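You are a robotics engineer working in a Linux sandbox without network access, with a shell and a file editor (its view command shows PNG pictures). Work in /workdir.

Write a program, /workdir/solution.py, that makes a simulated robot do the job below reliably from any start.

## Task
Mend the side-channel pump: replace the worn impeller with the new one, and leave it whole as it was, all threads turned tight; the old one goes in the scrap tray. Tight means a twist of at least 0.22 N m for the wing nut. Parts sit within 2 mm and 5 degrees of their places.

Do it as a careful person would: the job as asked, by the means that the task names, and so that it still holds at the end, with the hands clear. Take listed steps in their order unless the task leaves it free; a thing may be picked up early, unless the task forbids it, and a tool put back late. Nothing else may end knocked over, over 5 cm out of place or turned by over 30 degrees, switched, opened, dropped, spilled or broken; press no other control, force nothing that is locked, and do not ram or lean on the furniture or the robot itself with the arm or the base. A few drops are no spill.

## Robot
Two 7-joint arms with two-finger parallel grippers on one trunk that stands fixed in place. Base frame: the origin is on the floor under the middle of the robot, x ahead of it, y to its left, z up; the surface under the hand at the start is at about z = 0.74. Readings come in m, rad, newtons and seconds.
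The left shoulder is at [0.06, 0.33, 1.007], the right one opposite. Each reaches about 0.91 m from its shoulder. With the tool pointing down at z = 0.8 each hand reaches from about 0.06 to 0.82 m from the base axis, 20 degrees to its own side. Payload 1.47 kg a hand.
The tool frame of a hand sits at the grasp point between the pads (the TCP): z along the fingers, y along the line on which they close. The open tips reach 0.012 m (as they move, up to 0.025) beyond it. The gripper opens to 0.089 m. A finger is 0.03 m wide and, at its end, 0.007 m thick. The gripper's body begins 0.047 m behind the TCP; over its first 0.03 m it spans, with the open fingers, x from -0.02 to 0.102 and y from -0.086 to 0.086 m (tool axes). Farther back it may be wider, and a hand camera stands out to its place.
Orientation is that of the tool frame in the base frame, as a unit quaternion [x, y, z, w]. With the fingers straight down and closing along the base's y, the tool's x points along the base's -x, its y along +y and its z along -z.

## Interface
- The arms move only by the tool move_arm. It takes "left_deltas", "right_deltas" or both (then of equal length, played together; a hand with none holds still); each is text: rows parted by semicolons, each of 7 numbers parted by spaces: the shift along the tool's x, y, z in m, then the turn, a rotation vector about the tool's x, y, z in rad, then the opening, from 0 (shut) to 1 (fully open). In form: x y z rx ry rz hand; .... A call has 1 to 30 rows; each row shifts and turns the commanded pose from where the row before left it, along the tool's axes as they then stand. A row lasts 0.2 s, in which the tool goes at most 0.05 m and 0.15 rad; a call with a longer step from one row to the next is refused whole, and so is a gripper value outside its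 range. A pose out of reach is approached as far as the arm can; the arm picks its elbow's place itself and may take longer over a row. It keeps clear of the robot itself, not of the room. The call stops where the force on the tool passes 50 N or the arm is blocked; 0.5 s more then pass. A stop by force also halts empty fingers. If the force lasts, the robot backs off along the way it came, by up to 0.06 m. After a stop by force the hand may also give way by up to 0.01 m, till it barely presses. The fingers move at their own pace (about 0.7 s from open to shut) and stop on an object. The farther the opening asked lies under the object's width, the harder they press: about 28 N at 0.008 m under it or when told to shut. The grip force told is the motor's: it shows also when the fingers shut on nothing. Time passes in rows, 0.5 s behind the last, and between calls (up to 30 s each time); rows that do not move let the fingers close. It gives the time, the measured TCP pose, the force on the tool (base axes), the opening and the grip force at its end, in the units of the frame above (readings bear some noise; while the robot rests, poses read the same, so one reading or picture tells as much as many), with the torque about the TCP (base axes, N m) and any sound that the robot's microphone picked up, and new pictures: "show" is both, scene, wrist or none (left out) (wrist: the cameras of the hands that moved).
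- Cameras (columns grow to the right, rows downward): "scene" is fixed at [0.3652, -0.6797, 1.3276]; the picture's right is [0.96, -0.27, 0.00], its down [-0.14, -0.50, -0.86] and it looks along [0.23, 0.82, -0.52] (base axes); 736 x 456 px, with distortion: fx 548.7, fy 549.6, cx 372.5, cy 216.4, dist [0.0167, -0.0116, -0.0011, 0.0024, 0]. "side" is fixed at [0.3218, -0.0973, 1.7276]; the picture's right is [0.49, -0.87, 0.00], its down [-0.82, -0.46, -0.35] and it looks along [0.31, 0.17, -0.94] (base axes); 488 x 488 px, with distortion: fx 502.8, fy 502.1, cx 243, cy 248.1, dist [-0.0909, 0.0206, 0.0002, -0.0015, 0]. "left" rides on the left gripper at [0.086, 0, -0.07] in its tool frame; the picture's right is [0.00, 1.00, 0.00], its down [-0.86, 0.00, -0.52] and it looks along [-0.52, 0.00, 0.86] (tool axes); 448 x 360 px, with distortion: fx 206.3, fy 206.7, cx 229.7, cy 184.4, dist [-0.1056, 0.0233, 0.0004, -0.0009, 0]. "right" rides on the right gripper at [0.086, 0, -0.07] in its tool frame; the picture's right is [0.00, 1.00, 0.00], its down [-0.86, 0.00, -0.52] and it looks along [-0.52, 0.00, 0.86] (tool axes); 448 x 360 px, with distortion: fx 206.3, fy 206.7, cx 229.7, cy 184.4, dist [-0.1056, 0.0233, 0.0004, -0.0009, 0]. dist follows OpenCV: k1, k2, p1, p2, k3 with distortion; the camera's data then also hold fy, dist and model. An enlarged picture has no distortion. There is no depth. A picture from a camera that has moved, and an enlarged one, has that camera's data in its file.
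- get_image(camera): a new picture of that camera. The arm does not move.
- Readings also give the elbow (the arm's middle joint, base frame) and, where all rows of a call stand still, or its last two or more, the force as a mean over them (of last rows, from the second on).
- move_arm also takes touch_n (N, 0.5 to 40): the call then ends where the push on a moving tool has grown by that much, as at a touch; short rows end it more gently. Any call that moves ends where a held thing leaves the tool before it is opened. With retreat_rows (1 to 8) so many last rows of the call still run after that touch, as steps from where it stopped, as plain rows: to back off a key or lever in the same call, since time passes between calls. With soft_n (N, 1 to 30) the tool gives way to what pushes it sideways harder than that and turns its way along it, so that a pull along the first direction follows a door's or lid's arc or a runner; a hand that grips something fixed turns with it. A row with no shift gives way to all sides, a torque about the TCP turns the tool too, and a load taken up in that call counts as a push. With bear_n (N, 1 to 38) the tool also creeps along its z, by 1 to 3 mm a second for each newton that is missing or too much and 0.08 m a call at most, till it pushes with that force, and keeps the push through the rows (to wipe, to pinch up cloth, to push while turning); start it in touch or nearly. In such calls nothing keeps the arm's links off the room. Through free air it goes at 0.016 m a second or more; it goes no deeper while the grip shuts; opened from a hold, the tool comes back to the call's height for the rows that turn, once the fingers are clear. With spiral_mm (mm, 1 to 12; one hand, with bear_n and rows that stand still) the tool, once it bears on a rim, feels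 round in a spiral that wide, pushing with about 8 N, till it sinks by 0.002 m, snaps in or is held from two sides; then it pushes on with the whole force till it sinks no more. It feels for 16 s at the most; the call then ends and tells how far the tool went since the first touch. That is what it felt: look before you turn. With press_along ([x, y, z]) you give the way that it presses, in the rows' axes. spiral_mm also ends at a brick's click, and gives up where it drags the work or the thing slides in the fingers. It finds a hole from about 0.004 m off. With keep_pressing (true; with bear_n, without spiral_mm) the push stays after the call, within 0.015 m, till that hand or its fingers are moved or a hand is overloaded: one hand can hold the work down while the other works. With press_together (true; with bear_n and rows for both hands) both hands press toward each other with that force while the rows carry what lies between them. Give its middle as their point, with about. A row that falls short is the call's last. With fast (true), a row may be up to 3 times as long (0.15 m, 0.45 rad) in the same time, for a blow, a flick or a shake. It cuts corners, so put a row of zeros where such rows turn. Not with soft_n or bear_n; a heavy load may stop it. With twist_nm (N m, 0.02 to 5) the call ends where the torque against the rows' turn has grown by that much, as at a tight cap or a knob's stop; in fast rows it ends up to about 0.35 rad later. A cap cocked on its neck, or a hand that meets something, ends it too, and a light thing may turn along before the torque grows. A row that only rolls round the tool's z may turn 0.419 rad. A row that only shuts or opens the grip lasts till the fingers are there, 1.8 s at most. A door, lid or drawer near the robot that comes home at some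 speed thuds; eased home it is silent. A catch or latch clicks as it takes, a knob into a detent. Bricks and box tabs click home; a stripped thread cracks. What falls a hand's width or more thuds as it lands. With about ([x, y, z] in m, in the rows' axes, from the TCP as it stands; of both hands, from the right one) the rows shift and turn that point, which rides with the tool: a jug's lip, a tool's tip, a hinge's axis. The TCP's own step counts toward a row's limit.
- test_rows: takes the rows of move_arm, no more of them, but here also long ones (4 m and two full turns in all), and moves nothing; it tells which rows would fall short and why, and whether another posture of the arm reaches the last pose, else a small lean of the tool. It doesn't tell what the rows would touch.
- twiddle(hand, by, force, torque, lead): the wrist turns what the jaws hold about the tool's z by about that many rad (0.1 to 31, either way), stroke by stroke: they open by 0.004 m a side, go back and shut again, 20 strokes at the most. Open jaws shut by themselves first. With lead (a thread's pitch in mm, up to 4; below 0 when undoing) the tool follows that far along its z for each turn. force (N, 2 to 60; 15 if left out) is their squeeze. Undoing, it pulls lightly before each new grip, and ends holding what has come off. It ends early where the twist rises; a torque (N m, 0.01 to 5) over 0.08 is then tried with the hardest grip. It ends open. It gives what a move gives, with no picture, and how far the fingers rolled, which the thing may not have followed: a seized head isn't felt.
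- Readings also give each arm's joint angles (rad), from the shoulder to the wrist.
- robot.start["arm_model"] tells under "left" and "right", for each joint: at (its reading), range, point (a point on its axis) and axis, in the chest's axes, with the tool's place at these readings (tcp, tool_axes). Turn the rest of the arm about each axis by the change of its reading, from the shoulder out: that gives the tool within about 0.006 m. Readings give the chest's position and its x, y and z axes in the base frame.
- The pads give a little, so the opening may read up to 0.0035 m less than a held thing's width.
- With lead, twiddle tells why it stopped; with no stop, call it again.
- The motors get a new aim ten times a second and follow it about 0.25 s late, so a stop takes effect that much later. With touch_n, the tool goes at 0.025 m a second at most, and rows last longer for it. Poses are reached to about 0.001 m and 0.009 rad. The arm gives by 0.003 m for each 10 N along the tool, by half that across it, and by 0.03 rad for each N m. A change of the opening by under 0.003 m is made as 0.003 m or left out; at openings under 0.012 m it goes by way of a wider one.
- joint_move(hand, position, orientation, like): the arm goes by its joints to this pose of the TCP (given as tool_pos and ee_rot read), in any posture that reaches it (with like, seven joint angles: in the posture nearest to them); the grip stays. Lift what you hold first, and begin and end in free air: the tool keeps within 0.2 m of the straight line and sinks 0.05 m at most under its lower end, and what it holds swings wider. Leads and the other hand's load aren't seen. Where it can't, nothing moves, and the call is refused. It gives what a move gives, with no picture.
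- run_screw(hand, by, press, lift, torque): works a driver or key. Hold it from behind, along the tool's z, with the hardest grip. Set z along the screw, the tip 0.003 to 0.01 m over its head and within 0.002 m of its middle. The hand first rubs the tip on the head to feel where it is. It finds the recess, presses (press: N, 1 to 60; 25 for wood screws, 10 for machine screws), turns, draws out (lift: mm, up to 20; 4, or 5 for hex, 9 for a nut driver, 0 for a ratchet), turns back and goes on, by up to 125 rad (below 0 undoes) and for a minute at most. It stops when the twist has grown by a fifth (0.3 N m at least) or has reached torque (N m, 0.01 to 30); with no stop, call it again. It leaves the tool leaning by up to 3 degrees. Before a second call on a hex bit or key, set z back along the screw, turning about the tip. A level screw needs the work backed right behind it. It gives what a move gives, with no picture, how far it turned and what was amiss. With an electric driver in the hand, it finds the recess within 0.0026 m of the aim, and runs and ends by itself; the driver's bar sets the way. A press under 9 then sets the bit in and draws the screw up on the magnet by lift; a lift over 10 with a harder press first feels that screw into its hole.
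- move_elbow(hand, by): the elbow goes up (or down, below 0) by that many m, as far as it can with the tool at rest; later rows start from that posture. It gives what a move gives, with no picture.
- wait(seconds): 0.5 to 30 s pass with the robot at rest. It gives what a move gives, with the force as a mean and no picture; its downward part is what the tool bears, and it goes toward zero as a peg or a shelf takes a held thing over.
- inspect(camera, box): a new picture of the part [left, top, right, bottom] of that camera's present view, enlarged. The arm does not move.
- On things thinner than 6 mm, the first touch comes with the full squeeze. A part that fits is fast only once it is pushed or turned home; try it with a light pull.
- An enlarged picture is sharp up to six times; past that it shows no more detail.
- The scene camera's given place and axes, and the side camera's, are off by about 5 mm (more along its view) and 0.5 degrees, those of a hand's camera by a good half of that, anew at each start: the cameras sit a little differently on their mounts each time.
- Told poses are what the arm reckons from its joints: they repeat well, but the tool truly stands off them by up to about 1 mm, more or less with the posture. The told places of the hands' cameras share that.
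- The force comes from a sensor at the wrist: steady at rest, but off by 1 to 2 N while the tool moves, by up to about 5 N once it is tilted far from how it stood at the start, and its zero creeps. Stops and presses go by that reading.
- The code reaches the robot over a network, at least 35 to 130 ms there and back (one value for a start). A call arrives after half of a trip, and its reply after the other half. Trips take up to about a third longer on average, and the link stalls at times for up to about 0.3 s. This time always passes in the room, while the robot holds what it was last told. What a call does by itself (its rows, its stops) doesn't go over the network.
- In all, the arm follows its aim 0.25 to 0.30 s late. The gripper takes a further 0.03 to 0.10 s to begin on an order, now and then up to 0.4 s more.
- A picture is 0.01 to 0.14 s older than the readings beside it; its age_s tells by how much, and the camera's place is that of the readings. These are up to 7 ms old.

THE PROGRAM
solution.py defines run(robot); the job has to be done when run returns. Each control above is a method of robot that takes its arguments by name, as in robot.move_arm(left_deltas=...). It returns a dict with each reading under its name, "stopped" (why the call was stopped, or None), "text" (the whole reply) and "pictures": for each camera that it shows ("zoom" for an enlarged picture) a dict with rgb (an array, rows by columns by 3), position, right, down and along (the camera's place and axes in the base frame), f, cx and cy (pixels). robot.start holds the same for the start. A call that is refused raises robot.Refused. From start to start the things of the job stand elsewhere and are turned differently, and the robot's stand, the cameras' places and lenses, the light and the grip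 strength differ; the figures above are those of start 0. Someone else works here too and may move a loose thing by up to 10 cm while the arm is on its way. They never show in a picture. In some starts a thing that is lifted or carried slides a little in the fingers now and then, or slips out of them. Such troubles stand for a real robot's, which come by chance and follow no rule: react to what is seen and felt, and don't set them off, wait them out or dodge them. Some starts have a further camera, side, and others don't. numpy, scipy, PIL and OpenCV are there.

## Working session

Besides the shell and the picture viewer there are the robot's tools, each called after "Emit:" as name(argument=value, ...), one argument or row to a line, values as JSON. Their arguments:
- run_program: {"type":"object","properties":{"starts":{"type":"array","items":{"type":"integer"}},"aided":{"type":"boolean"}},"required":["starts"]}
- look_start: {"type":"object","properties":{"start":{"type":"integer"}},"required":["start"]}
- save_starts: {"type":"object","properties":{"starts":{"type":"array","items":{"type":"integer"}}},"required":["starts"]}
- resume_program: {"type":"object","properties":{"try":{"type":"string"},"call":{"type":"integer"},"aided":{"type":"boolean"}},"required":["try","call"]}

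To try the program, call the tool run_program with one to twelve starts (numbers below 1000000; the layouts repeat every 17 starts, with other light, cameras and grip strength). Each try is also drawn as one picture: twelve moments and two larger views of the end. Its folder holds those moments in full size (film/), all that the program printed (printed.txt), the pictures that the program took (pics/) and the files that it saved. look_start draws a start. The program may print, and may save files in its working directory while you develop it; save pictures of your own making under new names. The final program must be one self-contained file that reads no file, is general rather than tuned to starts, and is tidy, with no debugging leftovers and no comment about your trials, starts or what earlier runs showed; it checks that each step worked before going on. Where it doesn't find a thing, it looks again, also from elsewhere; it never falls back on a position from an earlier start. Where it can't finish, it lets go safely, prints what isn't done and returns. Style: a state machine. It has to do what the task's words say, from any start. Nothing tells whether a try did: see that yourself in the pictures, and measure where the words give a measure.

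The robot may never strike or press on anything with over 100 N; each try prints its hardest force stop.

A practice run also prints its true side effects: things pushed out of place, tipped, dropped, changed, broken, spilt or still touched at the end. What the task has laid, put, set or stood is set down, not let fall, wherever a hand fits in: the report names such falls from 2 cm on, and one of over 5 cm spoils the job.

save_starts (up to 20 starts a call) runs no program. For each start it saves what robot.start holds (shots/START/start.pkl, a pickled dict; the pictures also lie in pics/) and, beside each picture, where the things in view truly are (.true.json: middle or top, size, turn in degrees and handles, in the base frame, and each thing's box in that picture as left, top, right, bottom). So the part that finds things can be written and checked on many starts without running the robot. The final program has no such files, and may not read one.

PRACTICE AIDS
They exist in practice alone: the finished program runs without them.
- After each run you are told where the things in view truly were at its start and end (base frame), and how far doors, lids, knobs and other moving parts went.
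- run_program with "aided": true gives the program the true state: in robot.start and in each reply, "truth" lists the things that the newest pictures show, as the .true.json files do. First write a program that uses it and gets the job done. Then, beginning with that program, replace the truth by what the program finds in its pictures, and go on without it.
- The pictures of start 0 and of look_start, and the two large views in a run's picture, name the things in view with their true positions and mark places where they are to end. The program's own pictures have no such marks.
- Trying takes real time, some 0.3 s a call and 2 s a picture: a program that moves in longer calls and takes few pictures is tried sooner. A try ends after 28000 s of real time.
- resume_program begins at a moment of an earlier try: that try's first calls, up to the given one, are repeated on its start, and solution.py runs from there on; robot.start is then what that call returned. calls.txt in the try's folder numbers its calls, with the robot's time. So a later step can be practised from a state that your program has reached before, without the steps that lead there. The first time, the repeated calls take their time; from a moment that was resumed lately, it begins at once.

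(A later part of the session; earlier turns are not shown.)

```bash
cd /workdir && cat src/f_job.py dev/tail.py
```

```text
# ---------------------------------------------------------------- the job

TIGHT = 0.38          # N m, well over the 0.22 N m that is asked
NUT_OPENING = 0.047   # lets the wings pass between the pads
HUB_GRIP, WING_GRIP = (2.5 * MM, 17 * MM), (13 * MM, 4 * MM)   # height of the tips, width in the jaws
UNDO, SCREW_ON = -1, 1
TRIES = 6


class State(enum.Enum):
    """The steps of the job, in their order."""
    SURVEY = "find the pump, the tray and the new impeller"
    CALIBRATE = "measure the pump and the hand's camera"
    UNDO_NUTS = "take the wing nuts off"
    LIFT_COVER = "take the cover off"
    LIFT_PLATE = "take the port plate off"
    SCRAP_WORN = "put the worn impeller in the scrap tray"
    FIT_NEW = "put the new impeller on the shaft"
    FIT_PLATE = "put the port plate back"
    FIT_COVER = "put the cover back"
    RUN_NUTS_ON = "screw the wing nuts on"
    TIGHTEN = "tighten the wing nuts"
    DONE = "done"


class Repair:
    """The state machine. A state ends in the next one, or raises Trouble and is entered again;
    each one starts from what it sees, so that it picks up after a slip or a moved thing.
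    """

    def __init__(self, robot):
        self.robot = robot
        self.bench = Bench(robot)
        self.nuts_left = []

    @property
    def hand(self):
        return self.bench.worker

    def run(self):
        state, troubles = State.SURVEY, 0
        while state is not State.DONE and troubles < TRIES:
            self.bench.chosen = self.hand
            try:
                following = getattr(self, state.name.lower())()
                if following is not state:
                    print(f"done: {state.value}")
                state, troubles = following, 0
            except (Trouble, self.robot.Refused) as trouble:
                print(f"trouble: {trouble}")
                troubles += 1
                self.empty_hands()
        for hand in self.bench.hands:
            self.attempt(self.bench.rest, hand)
        if state is not State.DONE:
            steps = list(State)
            print("not done:", "; ".join(step.value for step in steps[steps.index(state):-1]))

    def attempt(self, action, *arguments):
        try:
            action(*arguments)
        except (Trouble, self.robot.Refused) as trouble:
            print(f"trouble: {trouble}")

    def empty_hands(self):
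        """Put down what is held, and loosen the fingers."""
        for hand in self.bench.hands:
            if hand.part:
                self.attempt(self.bench.lift_off, hand)
            if hand.part:
                self.attempt(self.bench.park, hand)
            if hand.part:
                hand.let_go()
            if hand.jaws == 0:
                self.attempt(hand.set_jaws, max(NUT_OPENING, hand.opening + 0.015))

    def with_each_nut(self, action, state, following):
        """Deal with one more nut; go on to the following state after the last."""
        self.nuts_left = self.nuts_left or list(self.bench.nuts)
        action(self.nuts_left[0])
        self.nuts_left.pop(0)
        return state if self.nuts_left else following

    # ---- the states

    def survey(self):
        bench = self.bench
        left, right = bench.hands
        self.attempt(right.take_posture, bench.rest_pose(right))
        left.take_posture(left.over((0.56, 0.10), BENCH + 0.23))
        for thing in (bench.pump, bench.new, bench.tray):
            thing.at = next(bench.search(thing, left.tool[:3, 3]), None)
        bench.locate(bench.pump)
        bench.worker = min(bench.hands, key=lambda hand: np.linalg.norm(hand.shoulder - bench.pump.at[:3, 3]))
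        return State.CALIBRATE

    def calibrate(self):
        """Fit the camera's mount to pictures of the pump from all round, then place the seats."""
        bench, pump = self.bench, self.bench.pump
        middle = apply(pump.at, CLOSED_PUMP.middle)
        self.hand.mount, views, poses = np.zeros(6), [], []
        for rise, wind in ((0.07, 35), (0, 35), (0, 125), (0, 215), (0.07, 215), (0, 305)):
            view = bench.hover(middle, TRAVEL_Z + rise, wind * DEG).look(middle, 0.075)
            at = view.best_fit(CLOSED_PUMP, [pump.at], 0.015, STANDING)
            views.append(view)
            poses.append(at)
        mount, at = fit_mount(views, CLOSED_PUMP, poses)
        if min(view.match(CLOSED_PUMP, at) for view in views) < GOOD_MATCH:
            bench.locate(pump)
            raise Trouble("the pictures of the pump don't agree")
        self.hand.mount = mount
        pump.at, pump.shape = level((*at[:2, 3], BENCH), heading(at)), OPEN_PUMP
        for part, z in ((bench.cover, COVER_Z), (bench.plate, PLATE_Z), (bench.worn, IMPELLER_Z)):
            part.at = part.seat = lifted(pump.at, z * MM)
        for nut, y in zip(bench.nuts, STUDS):
            nut.at = pump.at @ level((0, y * MM, NUT_Z * MM))
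        return State.UNDO_NUTS

    def undo_nuts(self):
        return self.with_each_nut(self.take_nut_off, State.UNDO_NUTS, State.LIFT_COVER)

    def lift_cover(self):
        self.put_aside(self.bench.cover)
        return State.LIFT_PLATE

    def lift_plate(self):
        self.put_aside(self.bench.plate)
        return State.SCRAP_WORN

    def scrap_worn(self):
        bench, worn, tray = self.bench, self.bench.worn, self.bench.tray
        if tray.at is None:
            bench.locate(tray)
        hand = bench.chosen = bench.hand_for(tray.at[:3, 3])
        bench.locate(worn)
        if not bench.in_tray(worn.at):
            bench.bring(worn, hand)
            self.lay_in_tray(hand)
            bench.locate(worn)
        if not bench.in_tray(worn.at):
            raise Trouble("the worn impeller isn't in the tray")
        return State.FIT_NEW

    def fit_new(self):
        if self.bench.new.seat is None:
            self.measure_shaft()
        self.put_in(self.bench.new)
        return State.FIT_PLATE

    def fit_plate(self):
        self.put_in(self.bench.plate)
        return State.FIT_COVER

    def fit_cover(self):
        self.put_in(self.bench.cover)
        return State.RUN_NUTS_ON

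    def run_nuts_on(self):
        return self.with_each_nut(self.run_nut_on, State.RUN_NUTS_ON, State.TIGHTEN)

    def tighten(self):
        return self.with_each_nut(self.tighten_nut, State.TIGHTEN, State.DONE)

    # ---- cover, plate and impellers

    def stands_aside(self, part):
        """Whether a part stands on the bench, well clear of the pump."""
        feet = apply(inverse(self.bench.pump.at) @ part.at, part.shape.corners)
        return tilt(part.at) < 4 * DEG and OPEN_PUMP.clearance(feet).min() > 0.01

    def put_aside(self, part):
        self.bench.locate(part)
        if not self.stands_aside(part):
            self.bench.park(self.bench.take(part), [self.hand])

    def lay_in_tray(self, hand):
        """Look at the tray past the held part, and set that down in its middle."""
        bench, tray = self.bench, self.bench.tray
        middle = apply(tray.at, TRAY_SHAPE.middle)
        hand.travel(hand.over(middle, BENCH + 0.17, np.clip(hand.wound(), EASY_WIND, 2 * math.pi - EASY_WIND)))
        view = hand.look(middle, 0.19, past_part=True)
        guesses = [pose((x, y, 0)) @ at for at in tray.turns(tray.at) for x in (-0.06, 0, 0.06) for y in (-0.06, 0, 0.06)]
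        at = view.best_fit(TRAY_SHAPE, guesses, 0.04, STANDING)
        tray.at = at if view.likeness(tray, at) > GOOD_MATCH - 0.1 else None
        if tray.at is None or not bench.set_down(hand, tray.at[:3, 3] + 4 * MM * UP):
            tray.at = None
            raise Trouble("the tray isn't where it was")

    def measure_shaft(self):
        """See that the housing is empty, and which way the shaft's flats stand."""
        bench, pump = self.bench, self.bench.pump
        top = apply(pump.at, SHAFT_SHAPE.middle)
        view = bench.hover(top).look(top, 0.02)
        at = view.best_fit(SHAFT_SHAPE, bench.new.turns(pump.at), 0.003, STANDING)
        if view.match(SHAFT_SHAPE, at) < GOOD_MATCH:
            raise Trouble("the bare shaft isn't seen")
        bench.new.seat = level(pump.at[:3, 3] + IMPELLER_Z * MM * UP, heading(at))

    def put_in(self, part):
        bench = self.bench
        bench.locate(part)
        if not part.seated():
            bench.bring(part, self.hand, None if part is bench.new else part.seat)
            self.insert(part)
            bench.locate(part)
        if not part.seated():
            raise Trouble(f"the {part.name} doesn't sit in its place")

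    def line_up(self, seat, height):
        """Hold the part on a seat's axis, its foot at this height."""
        hand = self.hand
        hand.settle(lifted(seat, height - seat[2, 3]) @ inverse(hand.held))

    def check_hold(self):
        if not self.bench.measure_in_hand(self.hand) or self.hand.askew() > 7 * DEG:
            raise Trouble(f"the {self.hand.part.name} lies badly in the fingers")

    def insert(self, part):
        """Lower the held part over the studs or the shaft onto its seat, and let it go."""
        hand = self.hand

        def nearest_seat():
            if part is not self.bench.new:
                return part.seat
            return min((part.seat @ level(yaw=k * part.period) for k in range(6)),
                       key=lambda seat: self.bench.strain(hand, seat @ inverse(hand.held))
                       + 0.3 * abs(hand.wind(seat @ inverse(hand.held)) - hand.wound()))

        hand.travel(nearest_seat() @ inverse(hand.held))
        for feel_round in (False, False, True):
            self.check_hold()
            self.line_up(nearest_seat(), part.entry + 3 * MM)
            if self.lower(part, feel_round):
                hand.let_go()
                hand.set_jaws(part.width + 0.020)
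                part.at = part.seat
                return
            self.bench.lift_off(hand)
        raise Trouble(f"the {part.name} doesn't go in")

    def lower(self, part, feel_round):
        """Go down, giving way to sideways pushes; tell whether the part came to its seat."""
        hand = self.hand

        def gap():
            return (hand.tool @ hand.held)[2, 3] - part.seat[2, 3]

        unloaded = hand.force
        for push in (6, 9, 12):
            hand.move(lifted(hand.tool, -gap() - 4 * MM), 0.003, touch_n=push)
            if gap() < 1.5 * MM:
                return True
            hand.shift(np.zeros(3))
            hand.shift(np.array([*np.clip(0.25 * MM * (hand.force - unloaded)[:2], -MM, MM), 0]))
        if feel_round:
            hand.play([hand.row()] * 3, bear_n=10, spiral_mm=3)
        return gap() < 1.5 * MM

    # ---- the wing nuts

    def see_on_stud(self, nut):
        """Look for a nut on its stud, and tell whether it is there. The first look places the stud."""
        if nut.seat is not None and not nut.in_line(nut.at):
            return False
        middle = apply(nut.at, NUT_SHAPE.middle)
        view = self.bench.hover(middle).look(middle, 0.028)
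        if nut.seat is None:
            at = view.best_fit(NUT_SHAPE, nut.turns(nut.at), 0.004, STANDING)
        else:
            seen = view.best_fit(NUT_SHAPE, nut.turns(nut.at), 0.008, LOOSE)
            at = fit([view], NUT_SHAPE, level((*nut.seat[:2, 3], seen[2, 3]), heading(seen)), ON_STUD)
        if view.match(NUT_SHAPE, at) < GOOD_MATCH + 0.1:
            return False
        nut.at = level(at[:3, 3], heading(at))
        if nut.seat is None:
            nut.seat = nut.at
        return True

    def wind_left(self, wind, way):
        """How far the wrist can still roll from this wind, the given way."""
        return wind - LEAST_WIND if way * self.hand.sign > 0 else MOST_WIND - wind

    def reach_for(self, nut, grip, way):
        """Bring the open fingers round a nut on its stud, rolled back for a long stroke.
        Returns the rows that take out the last error and shut them.
        """
        hand = self.hand
        tools = [nut.at @ pointing((0, 0, grip[0] + fingertip(grip[1])), yaw) for yaw in (0, math.pi)]
        tool = max(tools, key=lambda tool: self.wind_left(hand.wind(tool), way)
                   if LEAST_WIND - 2 * DEG < hand.wind(tool) < MOST_WIND + 2 * DEG else 0)
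        hand.jaws = NUT_OPENING
        hand.play([hand.row()] + hand.rows_to_roll(hand.sign * (hand.wound() - hand.wind(tool))))
        if np.linalg.norm(hand.tool[:3, 3] - tool[:3, 3]) > 0.015:
            hand.move(tool, 0.015)
        rows = hand.rows_to(tool, 0.015)
        hand.jaws = 0.0
        return rows + [hand.row()], hand.wind(tool)

    def note_turn(self, nut, angle):
        """Follow a turn of the nut in the fingers, which is positive when it is screwed on."""
        z = max(nut.seat[2, 3], nut.at[2, 3] - PITCH * angle / (2 * math.pi))
        nut.at = level((*nut.seat[:2, 3], z), heading(self.hand.tool))

    def check_grip(self, grip):
        if abs(self.hand.opening - grip[1]) > 4 * MM:
            raise Trouble("the fingers didn't close on the wing nut")

    def stroke(self, nut, grip, way, **options):
        """Turn a nut as far as the wrist goes, and keep hold; tell whether a twist ended it."""
        hand = self.hand
        rows, wind = self.reach_for(nut, grip, way)
        angle = way * self.wind_left(wind, way)
        stopped = hand.play(rows + hand.rows_to_roll(angle, PITCH * angle / (2 * math.pi)), **options)
        self.check_grip(grip)
        self.note_turn(nut, hand.sign * (wind - hand.wound()))
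        return stopped

    def comes_off(self):
        """Pull lightly at the nut in the fingers. If the thread holds it, ease off again."""
        hand = self.hand
        height, force = hand.tool[2, 3], hand.force[2]
        hand.shift(4 * MM * UP)
        if hand.tool[2, 3] > height + 1.5 * MM and hand.force[2] > force - 2.5:
            return True
        hand.play([hand.row((0, 0, 4 * MM))])
        return False

    def take_nut_off(self, nut):
        hand = self.hand
        if not self.see_on_stud(nut):
            if nut.seat is None:
                raise Trouble("a wing nut isn't seen on its stud")
            self.bench.locate(nut)
        if not nut.in_line(nut.at):
            return self.put_aside(nut)
        if nut.seated():
            self.stroke(nut, WING_GRIP, UNDO)
        for _ in range(20):
            self.stroke(nut, HUB_GRIP, UNDO)
            if nut.at[2, 3] > nut.entry - 2 * MM and self.comes_off():
                hand.part, hand.held = nut, inverse(nut.grasps()[0])
                return self.bench.park(hand)
        raise Trouble("a wing nut doesn't come off")

    def start_thread(self, nut):
        """Set the held nut on its stud and turn it until a light pull shows that the thread took."""
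        hand = self.hand
        wind = LEAST_WIND + 200 * DEG if hand.sign > 0 else MOST_WIND - 200 * DEG
        hand.travel(hand.over(nut.seat[:3, 3], wind=wind))
        for dx, dy in ((0, 0), (0, 0), (1, 0), (-1, 0), (0, 1), (0, -1)):
            self.check_hold()
            place = nut.seat[:3, 3] + (dx * MM, dy * MM, 0)
            self.line_up(level(place, hand.bearing(place) + hand.sign * wind), nut.entry + 3 * MM)
            hand.move(lifted(hand.tool, -8 * MM), 0.0015, touch_n=3)
            foot = hand.tool @ hand.held
            turning = [level((0, 0, -PITCH * angle / (2 * math.pi)), -angle) for angle in np.linspace(0, 200 * DEG, 26)]
            hand.play([hand.row((0, 0, 1.2 * MM))]
                      + hand.rows_along([foot @ turn @ inverse(hand.held) for turn in turning]), twist_nm=0.25)
            if not self.comes_off():
                hand.let_go()
                nut.at = level((*nut.seat[:2, 3], nut.at[2, 3]), heading(nut.at))
                return
        raise Trouble("a wing nut's thread doesn't take")

    def run_nut_on(self, nut):
        """Screw a nut down until it bears on the cover."""
        if not (self.see_on_stud(nut) and nut.at[2, 3] < nut.entry - 2.5 * MM):
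            self.bench.locate(nut)
            self.bench.bring(nut, self.hand)
            self.start_thread(nut)
        for _ in range(16):
            if self.stroke(nut, HUB_GRIP, SCREW_ON, twist_nm=0.15) and nut.at[2, 3] < nut.seat[2, 3] + 2 * MM:
                break
        self.hand.set_jaws(NUT_OPENING)
        if not (self.see_on_stud(nut) and nut.at[2, 3] < nut.seat[2, 3] + 0.9 * MM):
            raise Trouble("a wing nut isn't down on the cover")

    def tighten_nut(self, nut):
        """Turn a nut by its wings, in ever smaller steps, until the wrist feels it tight."""
        hand = self.hand
        hand.travel(hand.over(nut.at[:3, 3], wind=np.clip(hand.wound(), LEAST_WIND, MOST_WIND)))
        for _ in range(4):
            rows, wind = self.reach_for(nut, WING_GRIP, SCREW_ON)
            unloaded = hand.twist(1)
            hand.play(rows)
            self.check_grip(WING_GRIP)
            twist = 0.0
            while twist < TIGHT and self.wind_left(hand.wound(), SCREW_ON) > 15 * DEG:
                hand.play(hand.rows_to_roll(max(3 * DEG, min(20 * DEG, (TIGHT - twist) * 60 * DEG)), step=0.08))
                twist = hand.twist(2) - unloaded
                if twist > TIGHT - 0.08:
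                    twist = hand.twist(8) - unloaded
            self.note_turn(nut, hand.sign * (wind - hand.wound()))
            hand.set_jaws(NUT_OPENING)
            if twist >= TIGHT:
                print(f"a wing nut is tight at {twist:.2f} N m")
                return
        raise Trouble("a wing nut doesn't get tight")


def run(robot):
    Repair(robot).run()


# ================= dev logging
import pickle, os, time as _time, inspect as _insp
np.set_printoptions(precision=2, suppress=True, linewidth=200)
DEV = dict(n=0, views=0, t0=_time.time(), truth={})
def _fmt(at): return 'None' if at is None else f'{(at[:3,3]*1e3).round(1)} y{heading(at)/DEG:.1f} t{tilt(at)/DEG:.1f}'
def _who(): return '<'.join(f.function for f in _insp.stack()[2:5])
class _Robot:
    def __init__(s, r): s.r = r; s.Refused = r.Refused; s.start = r.start
    def __getattr__(s, name):
        f = getattr(s.r, name)
        def call(**kw):
            DEV['n'] += 1; out = f(**kw); DEV['last'] = out; DEV['time'] = out.get('time', DEV.get('time'))
            if 'truth' in out and name == 'inspect': DEV['truth'] = out['truth']
            if name == 'inspect': DEV['pic'] = out['pictures']['zoom']
            extra = [l for l in out['text'].split('\n') if not l.startswith(('time','left_','right_','chest','left joints','right joints','zoom'))]
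            if extra and name != 'inspect': print('      !', DEV['n'], name, [e[:150] for e in extra])
            return out
        return call
def _wrap(cls, name, after):
    old = getattr(cls, name)
    def new(self, *a, **k):
        r = old(self, *a, **k); after(self, r, *a, **k); return r
    setattr(cls, name, new)
def _play(h, r, rows, **k):
    t = h.tool; y, lean = yaw_and_lean(t)
    print(f"    #{DEV['n']} {DEV['time']} {h.side[0]} {_who()} n{len(rows)} p{(t[:3,3]*1e3).round(1)} u{h.wound()/DEG:.1f} l{np.linalg.norm(lean)/DEG:.1f} F{h.force} Tz{h.read('wrist_torque')[2]} w{h.opening*1e3:.1f}", 'STOP' if r else '')
_wrap(Hand, 'play', _play)
def _look(h, v, *a, **k):
    DEV['views'] += 1; v.id = DEV['views']; p = dict(DEV['pic']); t = h.tool
    p.update(tcp=t[:3,3], R=t[:3,:3], w=h.opening, mount=h.mount, bench=h.bench_tint, truth=DEV['truth'] or None)
    pickle.dump(p, open(f'v{v.id:03d}.pkl', 'wb')); print(f"   view {v.id} #{DEV['n']} {h.side} {_who()} j{h.read('joint angles')}")
_wrap(Hand, 'look', _look)
_names = {id(v): k for k, v in list(globals().items()) if isinstance(v, Shape)}
def _match(v, r, shape, at):
    if _insp.stack()[2].function not in ('<lambda>', 'likeness'): print(f"     match v{getattr(v,'id',0)} {_names.get(id(shape))} {_fmt(at)} = {r:.2f}")
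_wrap(View, 'match', _match)
def _like(v, r, thing, at):
    t = v.tints_at(apply(at, thing.shape.core))
    tr = [(x['centre'], x['yaw'], x['tilt']) for x in (DEV['truth'] or []) if 'centre' in x and thing.name in x['name']]
    print(f"     like v{v.id} {thing.name} {_fmt(at)} = {r:.2f} (m {v.match(thing.shape, at):.2f} share {thing.has_tint(t).mean() if len(t) else 0:.2f} tint {np.median(t,0) if len(t) else 0})", tr or '')
_wrap(View, 'likeness', _like)
def _inhand(b, r, hand): print('     IN HAND', r, hand.part.name, (hand.held[:3,3]*1e3).round(2), 'askew %.1f' % (hand.askew()/DEG))
_wrap(Bench, 'measure_in_hand', _inhand)
def _cal(s, r): print('   MOUNT', s.hand.mount*1e3, _fmt(s.bench.pump.at))
_wrap(Repair, 'calibrate', _cal)
def _tw(h, r, n): print(f'     twist {n} {r:.3f}')
_wrap(Hand, 'twist', _tw)
def _snap(rep, tag):
    b = rep.bench
    st = dict(things=[(t.at, getattr(t, 'seat', None)) for t in b.things], hands=[(h.mount, h.bench_tint) for h in b.hands], worker=b.hands.index(b.worker), nuts=[b.nuts.index(n) for n in rep.nuts_left], overviews=[(v.rgb, v.told, v.focal, v.centre, v.camera, v.tint, v.screens[0][1]) for v in b.overviews[:3]])
    pickle.dump(st, open(f"state_{DEV['n']:04d}_{tag}.pkl", 'wb'))
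for _s in list(State)[:-1]:
    def _mk(name):
        old = getattr(Repair, name)
        def new(self):
            print(f"== {name} call {DEV['n']} t={DEV.get('time')} real {_time.time()-DEV['t0']:.0f}"); _snap(self, name); return old(self)
        setattr(Repair, name, new)
    _mk(_s.name.lower())
def run(robot):
    Repair(_Robot(robot)).run(); print('END', DEV['n'], DEV['time'], 'real', round(_time.time()-DEV['t0']))
```

Emit:
run_program(
  starts=[10],
  aided=true,
)

```text
start 10: the program crashed; ended at 0 s after 1 calls; force stops 0; side effects: none; picture: runs/012_start10/film.png
truly, at the start (base frame, m): new impeller middle [0.603, -0.005, 0.754], turned -163.0 degrees; port plate middle [0.62, 0.15, 0.793], turned -90.0 degrees; pump cover middle [0.62, 0.15, 0.808], turned -90.0 degrees; wing nut middle [0.62, 0.212, 0.818], turned -90.0 degrees; wing nut middle [0.62, 0.088, 0.818], turned -90.0 degrees; worn impeller middle [0.62, 0.15, 0.784], turned -90.0 degrees; scrap tray top [0.64, -0.2, 0.744], turned 90.0 degrees; scrap tray middle [0.64, -0.2, 0.757], turned -90.0 degrees
truly, at the end (base frame, m): new impeller middle [0.603, -0.005, 0.754], turned -163.0 degrees; port plate middle [0.62, 0.15, 0.793], turned -90.0 degrees; pump cover middle [0.62, 0.15, 0.808], turned -90.0 degrees; wing nut middle [0.62, 0.212, 0.818], turned -90.0 degrees; wing nut middle [0.62, 0.088, 0.818], turned -90.0 degrees; worn impeller middle [0.62, 0.15, 0.784], turned -90.0 degrees; scrap tray top [0.64, -0.2, 0.744], turned 90.0 degrees; scrap tray middle [0.64, -0.2, 0.757], turned -90.0 degrees
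      ! 1 get_image ['taken']
Traceback (most recent call last):
  File "solution.py", line 1403, in run
    Repair(_Robot(robot)).run(); print('END', DEV['n'], DEV['time'], 'real', round(_time.time()-DEV['t0']))
    ~~~~~~^^^^^^^^^^^^^^^
  File "solution.py", line 972, in __init__
    self.bench = Bench(robot)
                 ~~~~~^^^^^^^
  File "solution.py", line 694, in __init__
    self.hands = [Hand(robot, "left"), Hand(robot, "right")]
                  ~~~~^^^^^^^^^^^^^^^
  File "solution.py", line 465, in __init__
    self.camera = inverse(self.tool) @ View(self.lens, self.mount, []).camera
                          ^^^^^^^^^
  File "solution.py", line 476, in tool
    return pose(self.read("tool_pos"), Rotation.from_quat(self.read("ee_rot")).as_rotvec())
                ~~~~~~~~~^^^^^^^^^^^^
  File "solution.py", line 472, in read
    return np.array(self.reading[f"{self.side}_{name}"])
                    ~~~~~~~~~~~~^^^^^^^^^^^^^^^^^^^^^^^
KeyError: 'left_tool_pos'
```

Emit:
run_program(
  starts=[10],
  aided=true,
)

```text
start 10: the program ran to its end; ended at 280 s after 162 calls; force stops 0; side effects: none; picture: runs/013_start10/film.png
truly, at the start (base frame, m): new impeller middle [0.603, -0.005, 0.754], turned -163.0 degrees; port plate middle [0.62, 0.15, 0.793], turned -90.0 degrees; pump cover middle [0.62, 0.15, 0.808], turned -90.0 degrees; wing nut middle [0.62, 0.212, 0.818], turned -90.0 degrees; wing nut middle [0.62, 0.088, 0.818], turned -90.0 degrees; worn impeller middle [0.62, 0.15, 0.784], turned -90.0 degrees; scrap tray top [0.64, -0.2, 0.744], turned 90.0 degrees; scrap tray middle [0.64, -0.2, 0.757], turned -90.0 degrees
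truly, at the end (base frame, m): new impeller middle [0.603, -0.005, 0.754], turned -163.0 degrees; port plate middle [0.619, 0.153, 0.809], turned -90.0 degrees; pump cover middle [0.569, 0.36, 0.759], turned -72.0 degrees; wing nut middle [0.494, 0.061, 0.75], turned 106.0 degrees; wing nut middle [0.48, 0.149, 0.75], turned 114.0 degrees; worn impeller middle [0.62, 0.15, 0.784], turned -90.0 degrees; scrap tray top [0.64, -0.2, 0.744], turned 90.0 degrees; scrap tray middle [0.64, -0.2, 0.757], turned -90.0 degrees
0.01 w88.8 
   view 21 #146 left new<sight<locate j[ 0.88  0.55 -0.72  1.61  0.38  1.12  2.29]
     match v21 PLATE_SHAPE [620.7 151.3 799.6] y-0.3 t15.1 = 0.87
     like v21 port plate [620.7 151.3 799.6] y-0.3 t15.1 = 0.87 (m 0.87 share 0.95 tint [0.26 0.06]) [([0.619, 0.153, 0.809], -90.0, 15)]
    #147 255.0 l new<move<travel n3 p[613.3 161.5 876.5] u327.5 l15.4 F[-0.5  0.1  0.6] Tz0.04 w62.0 
    #148 255.9 l new<move<take n1 p[613.  162.8 848.9] u327.3 l15.0 F[-0.2 -0.1  0.2] Tz0.02 w62.0 
    #149 257.3 l new<move<take n4 p[616.5 157.9 829.8] u327.7 l14.9 F[-0.3 -0.2  0.5] Tz0.03 w62.0 
    #150 259.1 l new<set_jaws<take n1 p[615.7 157.6 829.8] u327.9 l14.9 F[-1.89 -0.55  0.98] Tz0.0 w41.6 
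trouble: no free place for the port plate was found
trouble: no free place for the port plate was found
    #151 260.7 l new<set_jaws<attempt n1 p[616. 158. 830.] u327.8 l14.9 F[-0.68 -0.33  0.57] Tz0.02 w56.4 
== lift_plate call 151 t=260.7 real 457
    #152 261.7 l new<move<travel n2 p[615.  158.4 876.3] u327.8 l15.1 F[-0.3 -0.1  0.3] Tz0.02 w56.4 
    #153 263.0 l new<move<travel n3 p[619.8 153.1 907.2] u325.3 l0.1 F[-0.3  0.   0.1] Tz0.01 w88.8 
   view 22 #154 left new<sight<locate j[ 0.86  0.54 -0.7   1.62  0.38  1.12  2.3 ]
     match v22 PLATE_SHAPE [620.8 151.4 799.4] y-0.2 t15.2 = 0.86
     like v22 port plate [620.8 151.4 799.4] y-0.2 t15.2 = 0.86 (m 0.86 share 0.94 tint [0.26 0.06]) [([0.619, 0.153, 0.809], -90.0, 15)]
    #155 265.4 l new<move<travel n3 p[613.3 161.8 877. ] u327.2 l15.2 F[-0.3 -0.1  0.4] Tz0.02 w62.0 
    #156 266.9 l new<move<take n1 p[612.7 161.  848. ] u327.9 l15.3 F[-0.2  0.   0.5] Tz0.01 w62.0 
    #157 268.3 l new<move<take n4 p[616.1 158.7 829.8] u327.9 l15.2 F[-0.1 -0.1  0.4] Tz0.02 w62.0 
    #158 269.9 l new<set_jaws<take n1 p[615.5 158.3 829.8] u327.9 l15.0 F[-1.82 -0.52  0.86] Tz0.0 w41.6 
trouble: no free place for the port plate was found
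trouble: no free place for the port plate was found
    #159 271.3 l new<set_jaws<attempt n1 p[615.7 158.4 829.9] u327.8 l15.2 F[-0.93 -0.16  0.44] Tz0.02 w56.4 
    #160 272.3 l new<move<travel n2 p[615.3 158.9 876.3] u327.8 l15.2 F[-0.2 -0.1  0.2] Tz0.01 w56.4 
    #162 280.4 l new<move<travel n35 p[ 420.8  360.3 1011. ] u35.0 l0.1 F[-0.3  0.   0.2] Tz0.0 w56.4 
not done: take the port plate off; put the worn impeller in the scrap tray; put the new impeller on the shaft; put the port plate back; put the cover back; screw the wing nuts on; tighten the wing nuts
END 162 280.4 real 489
```

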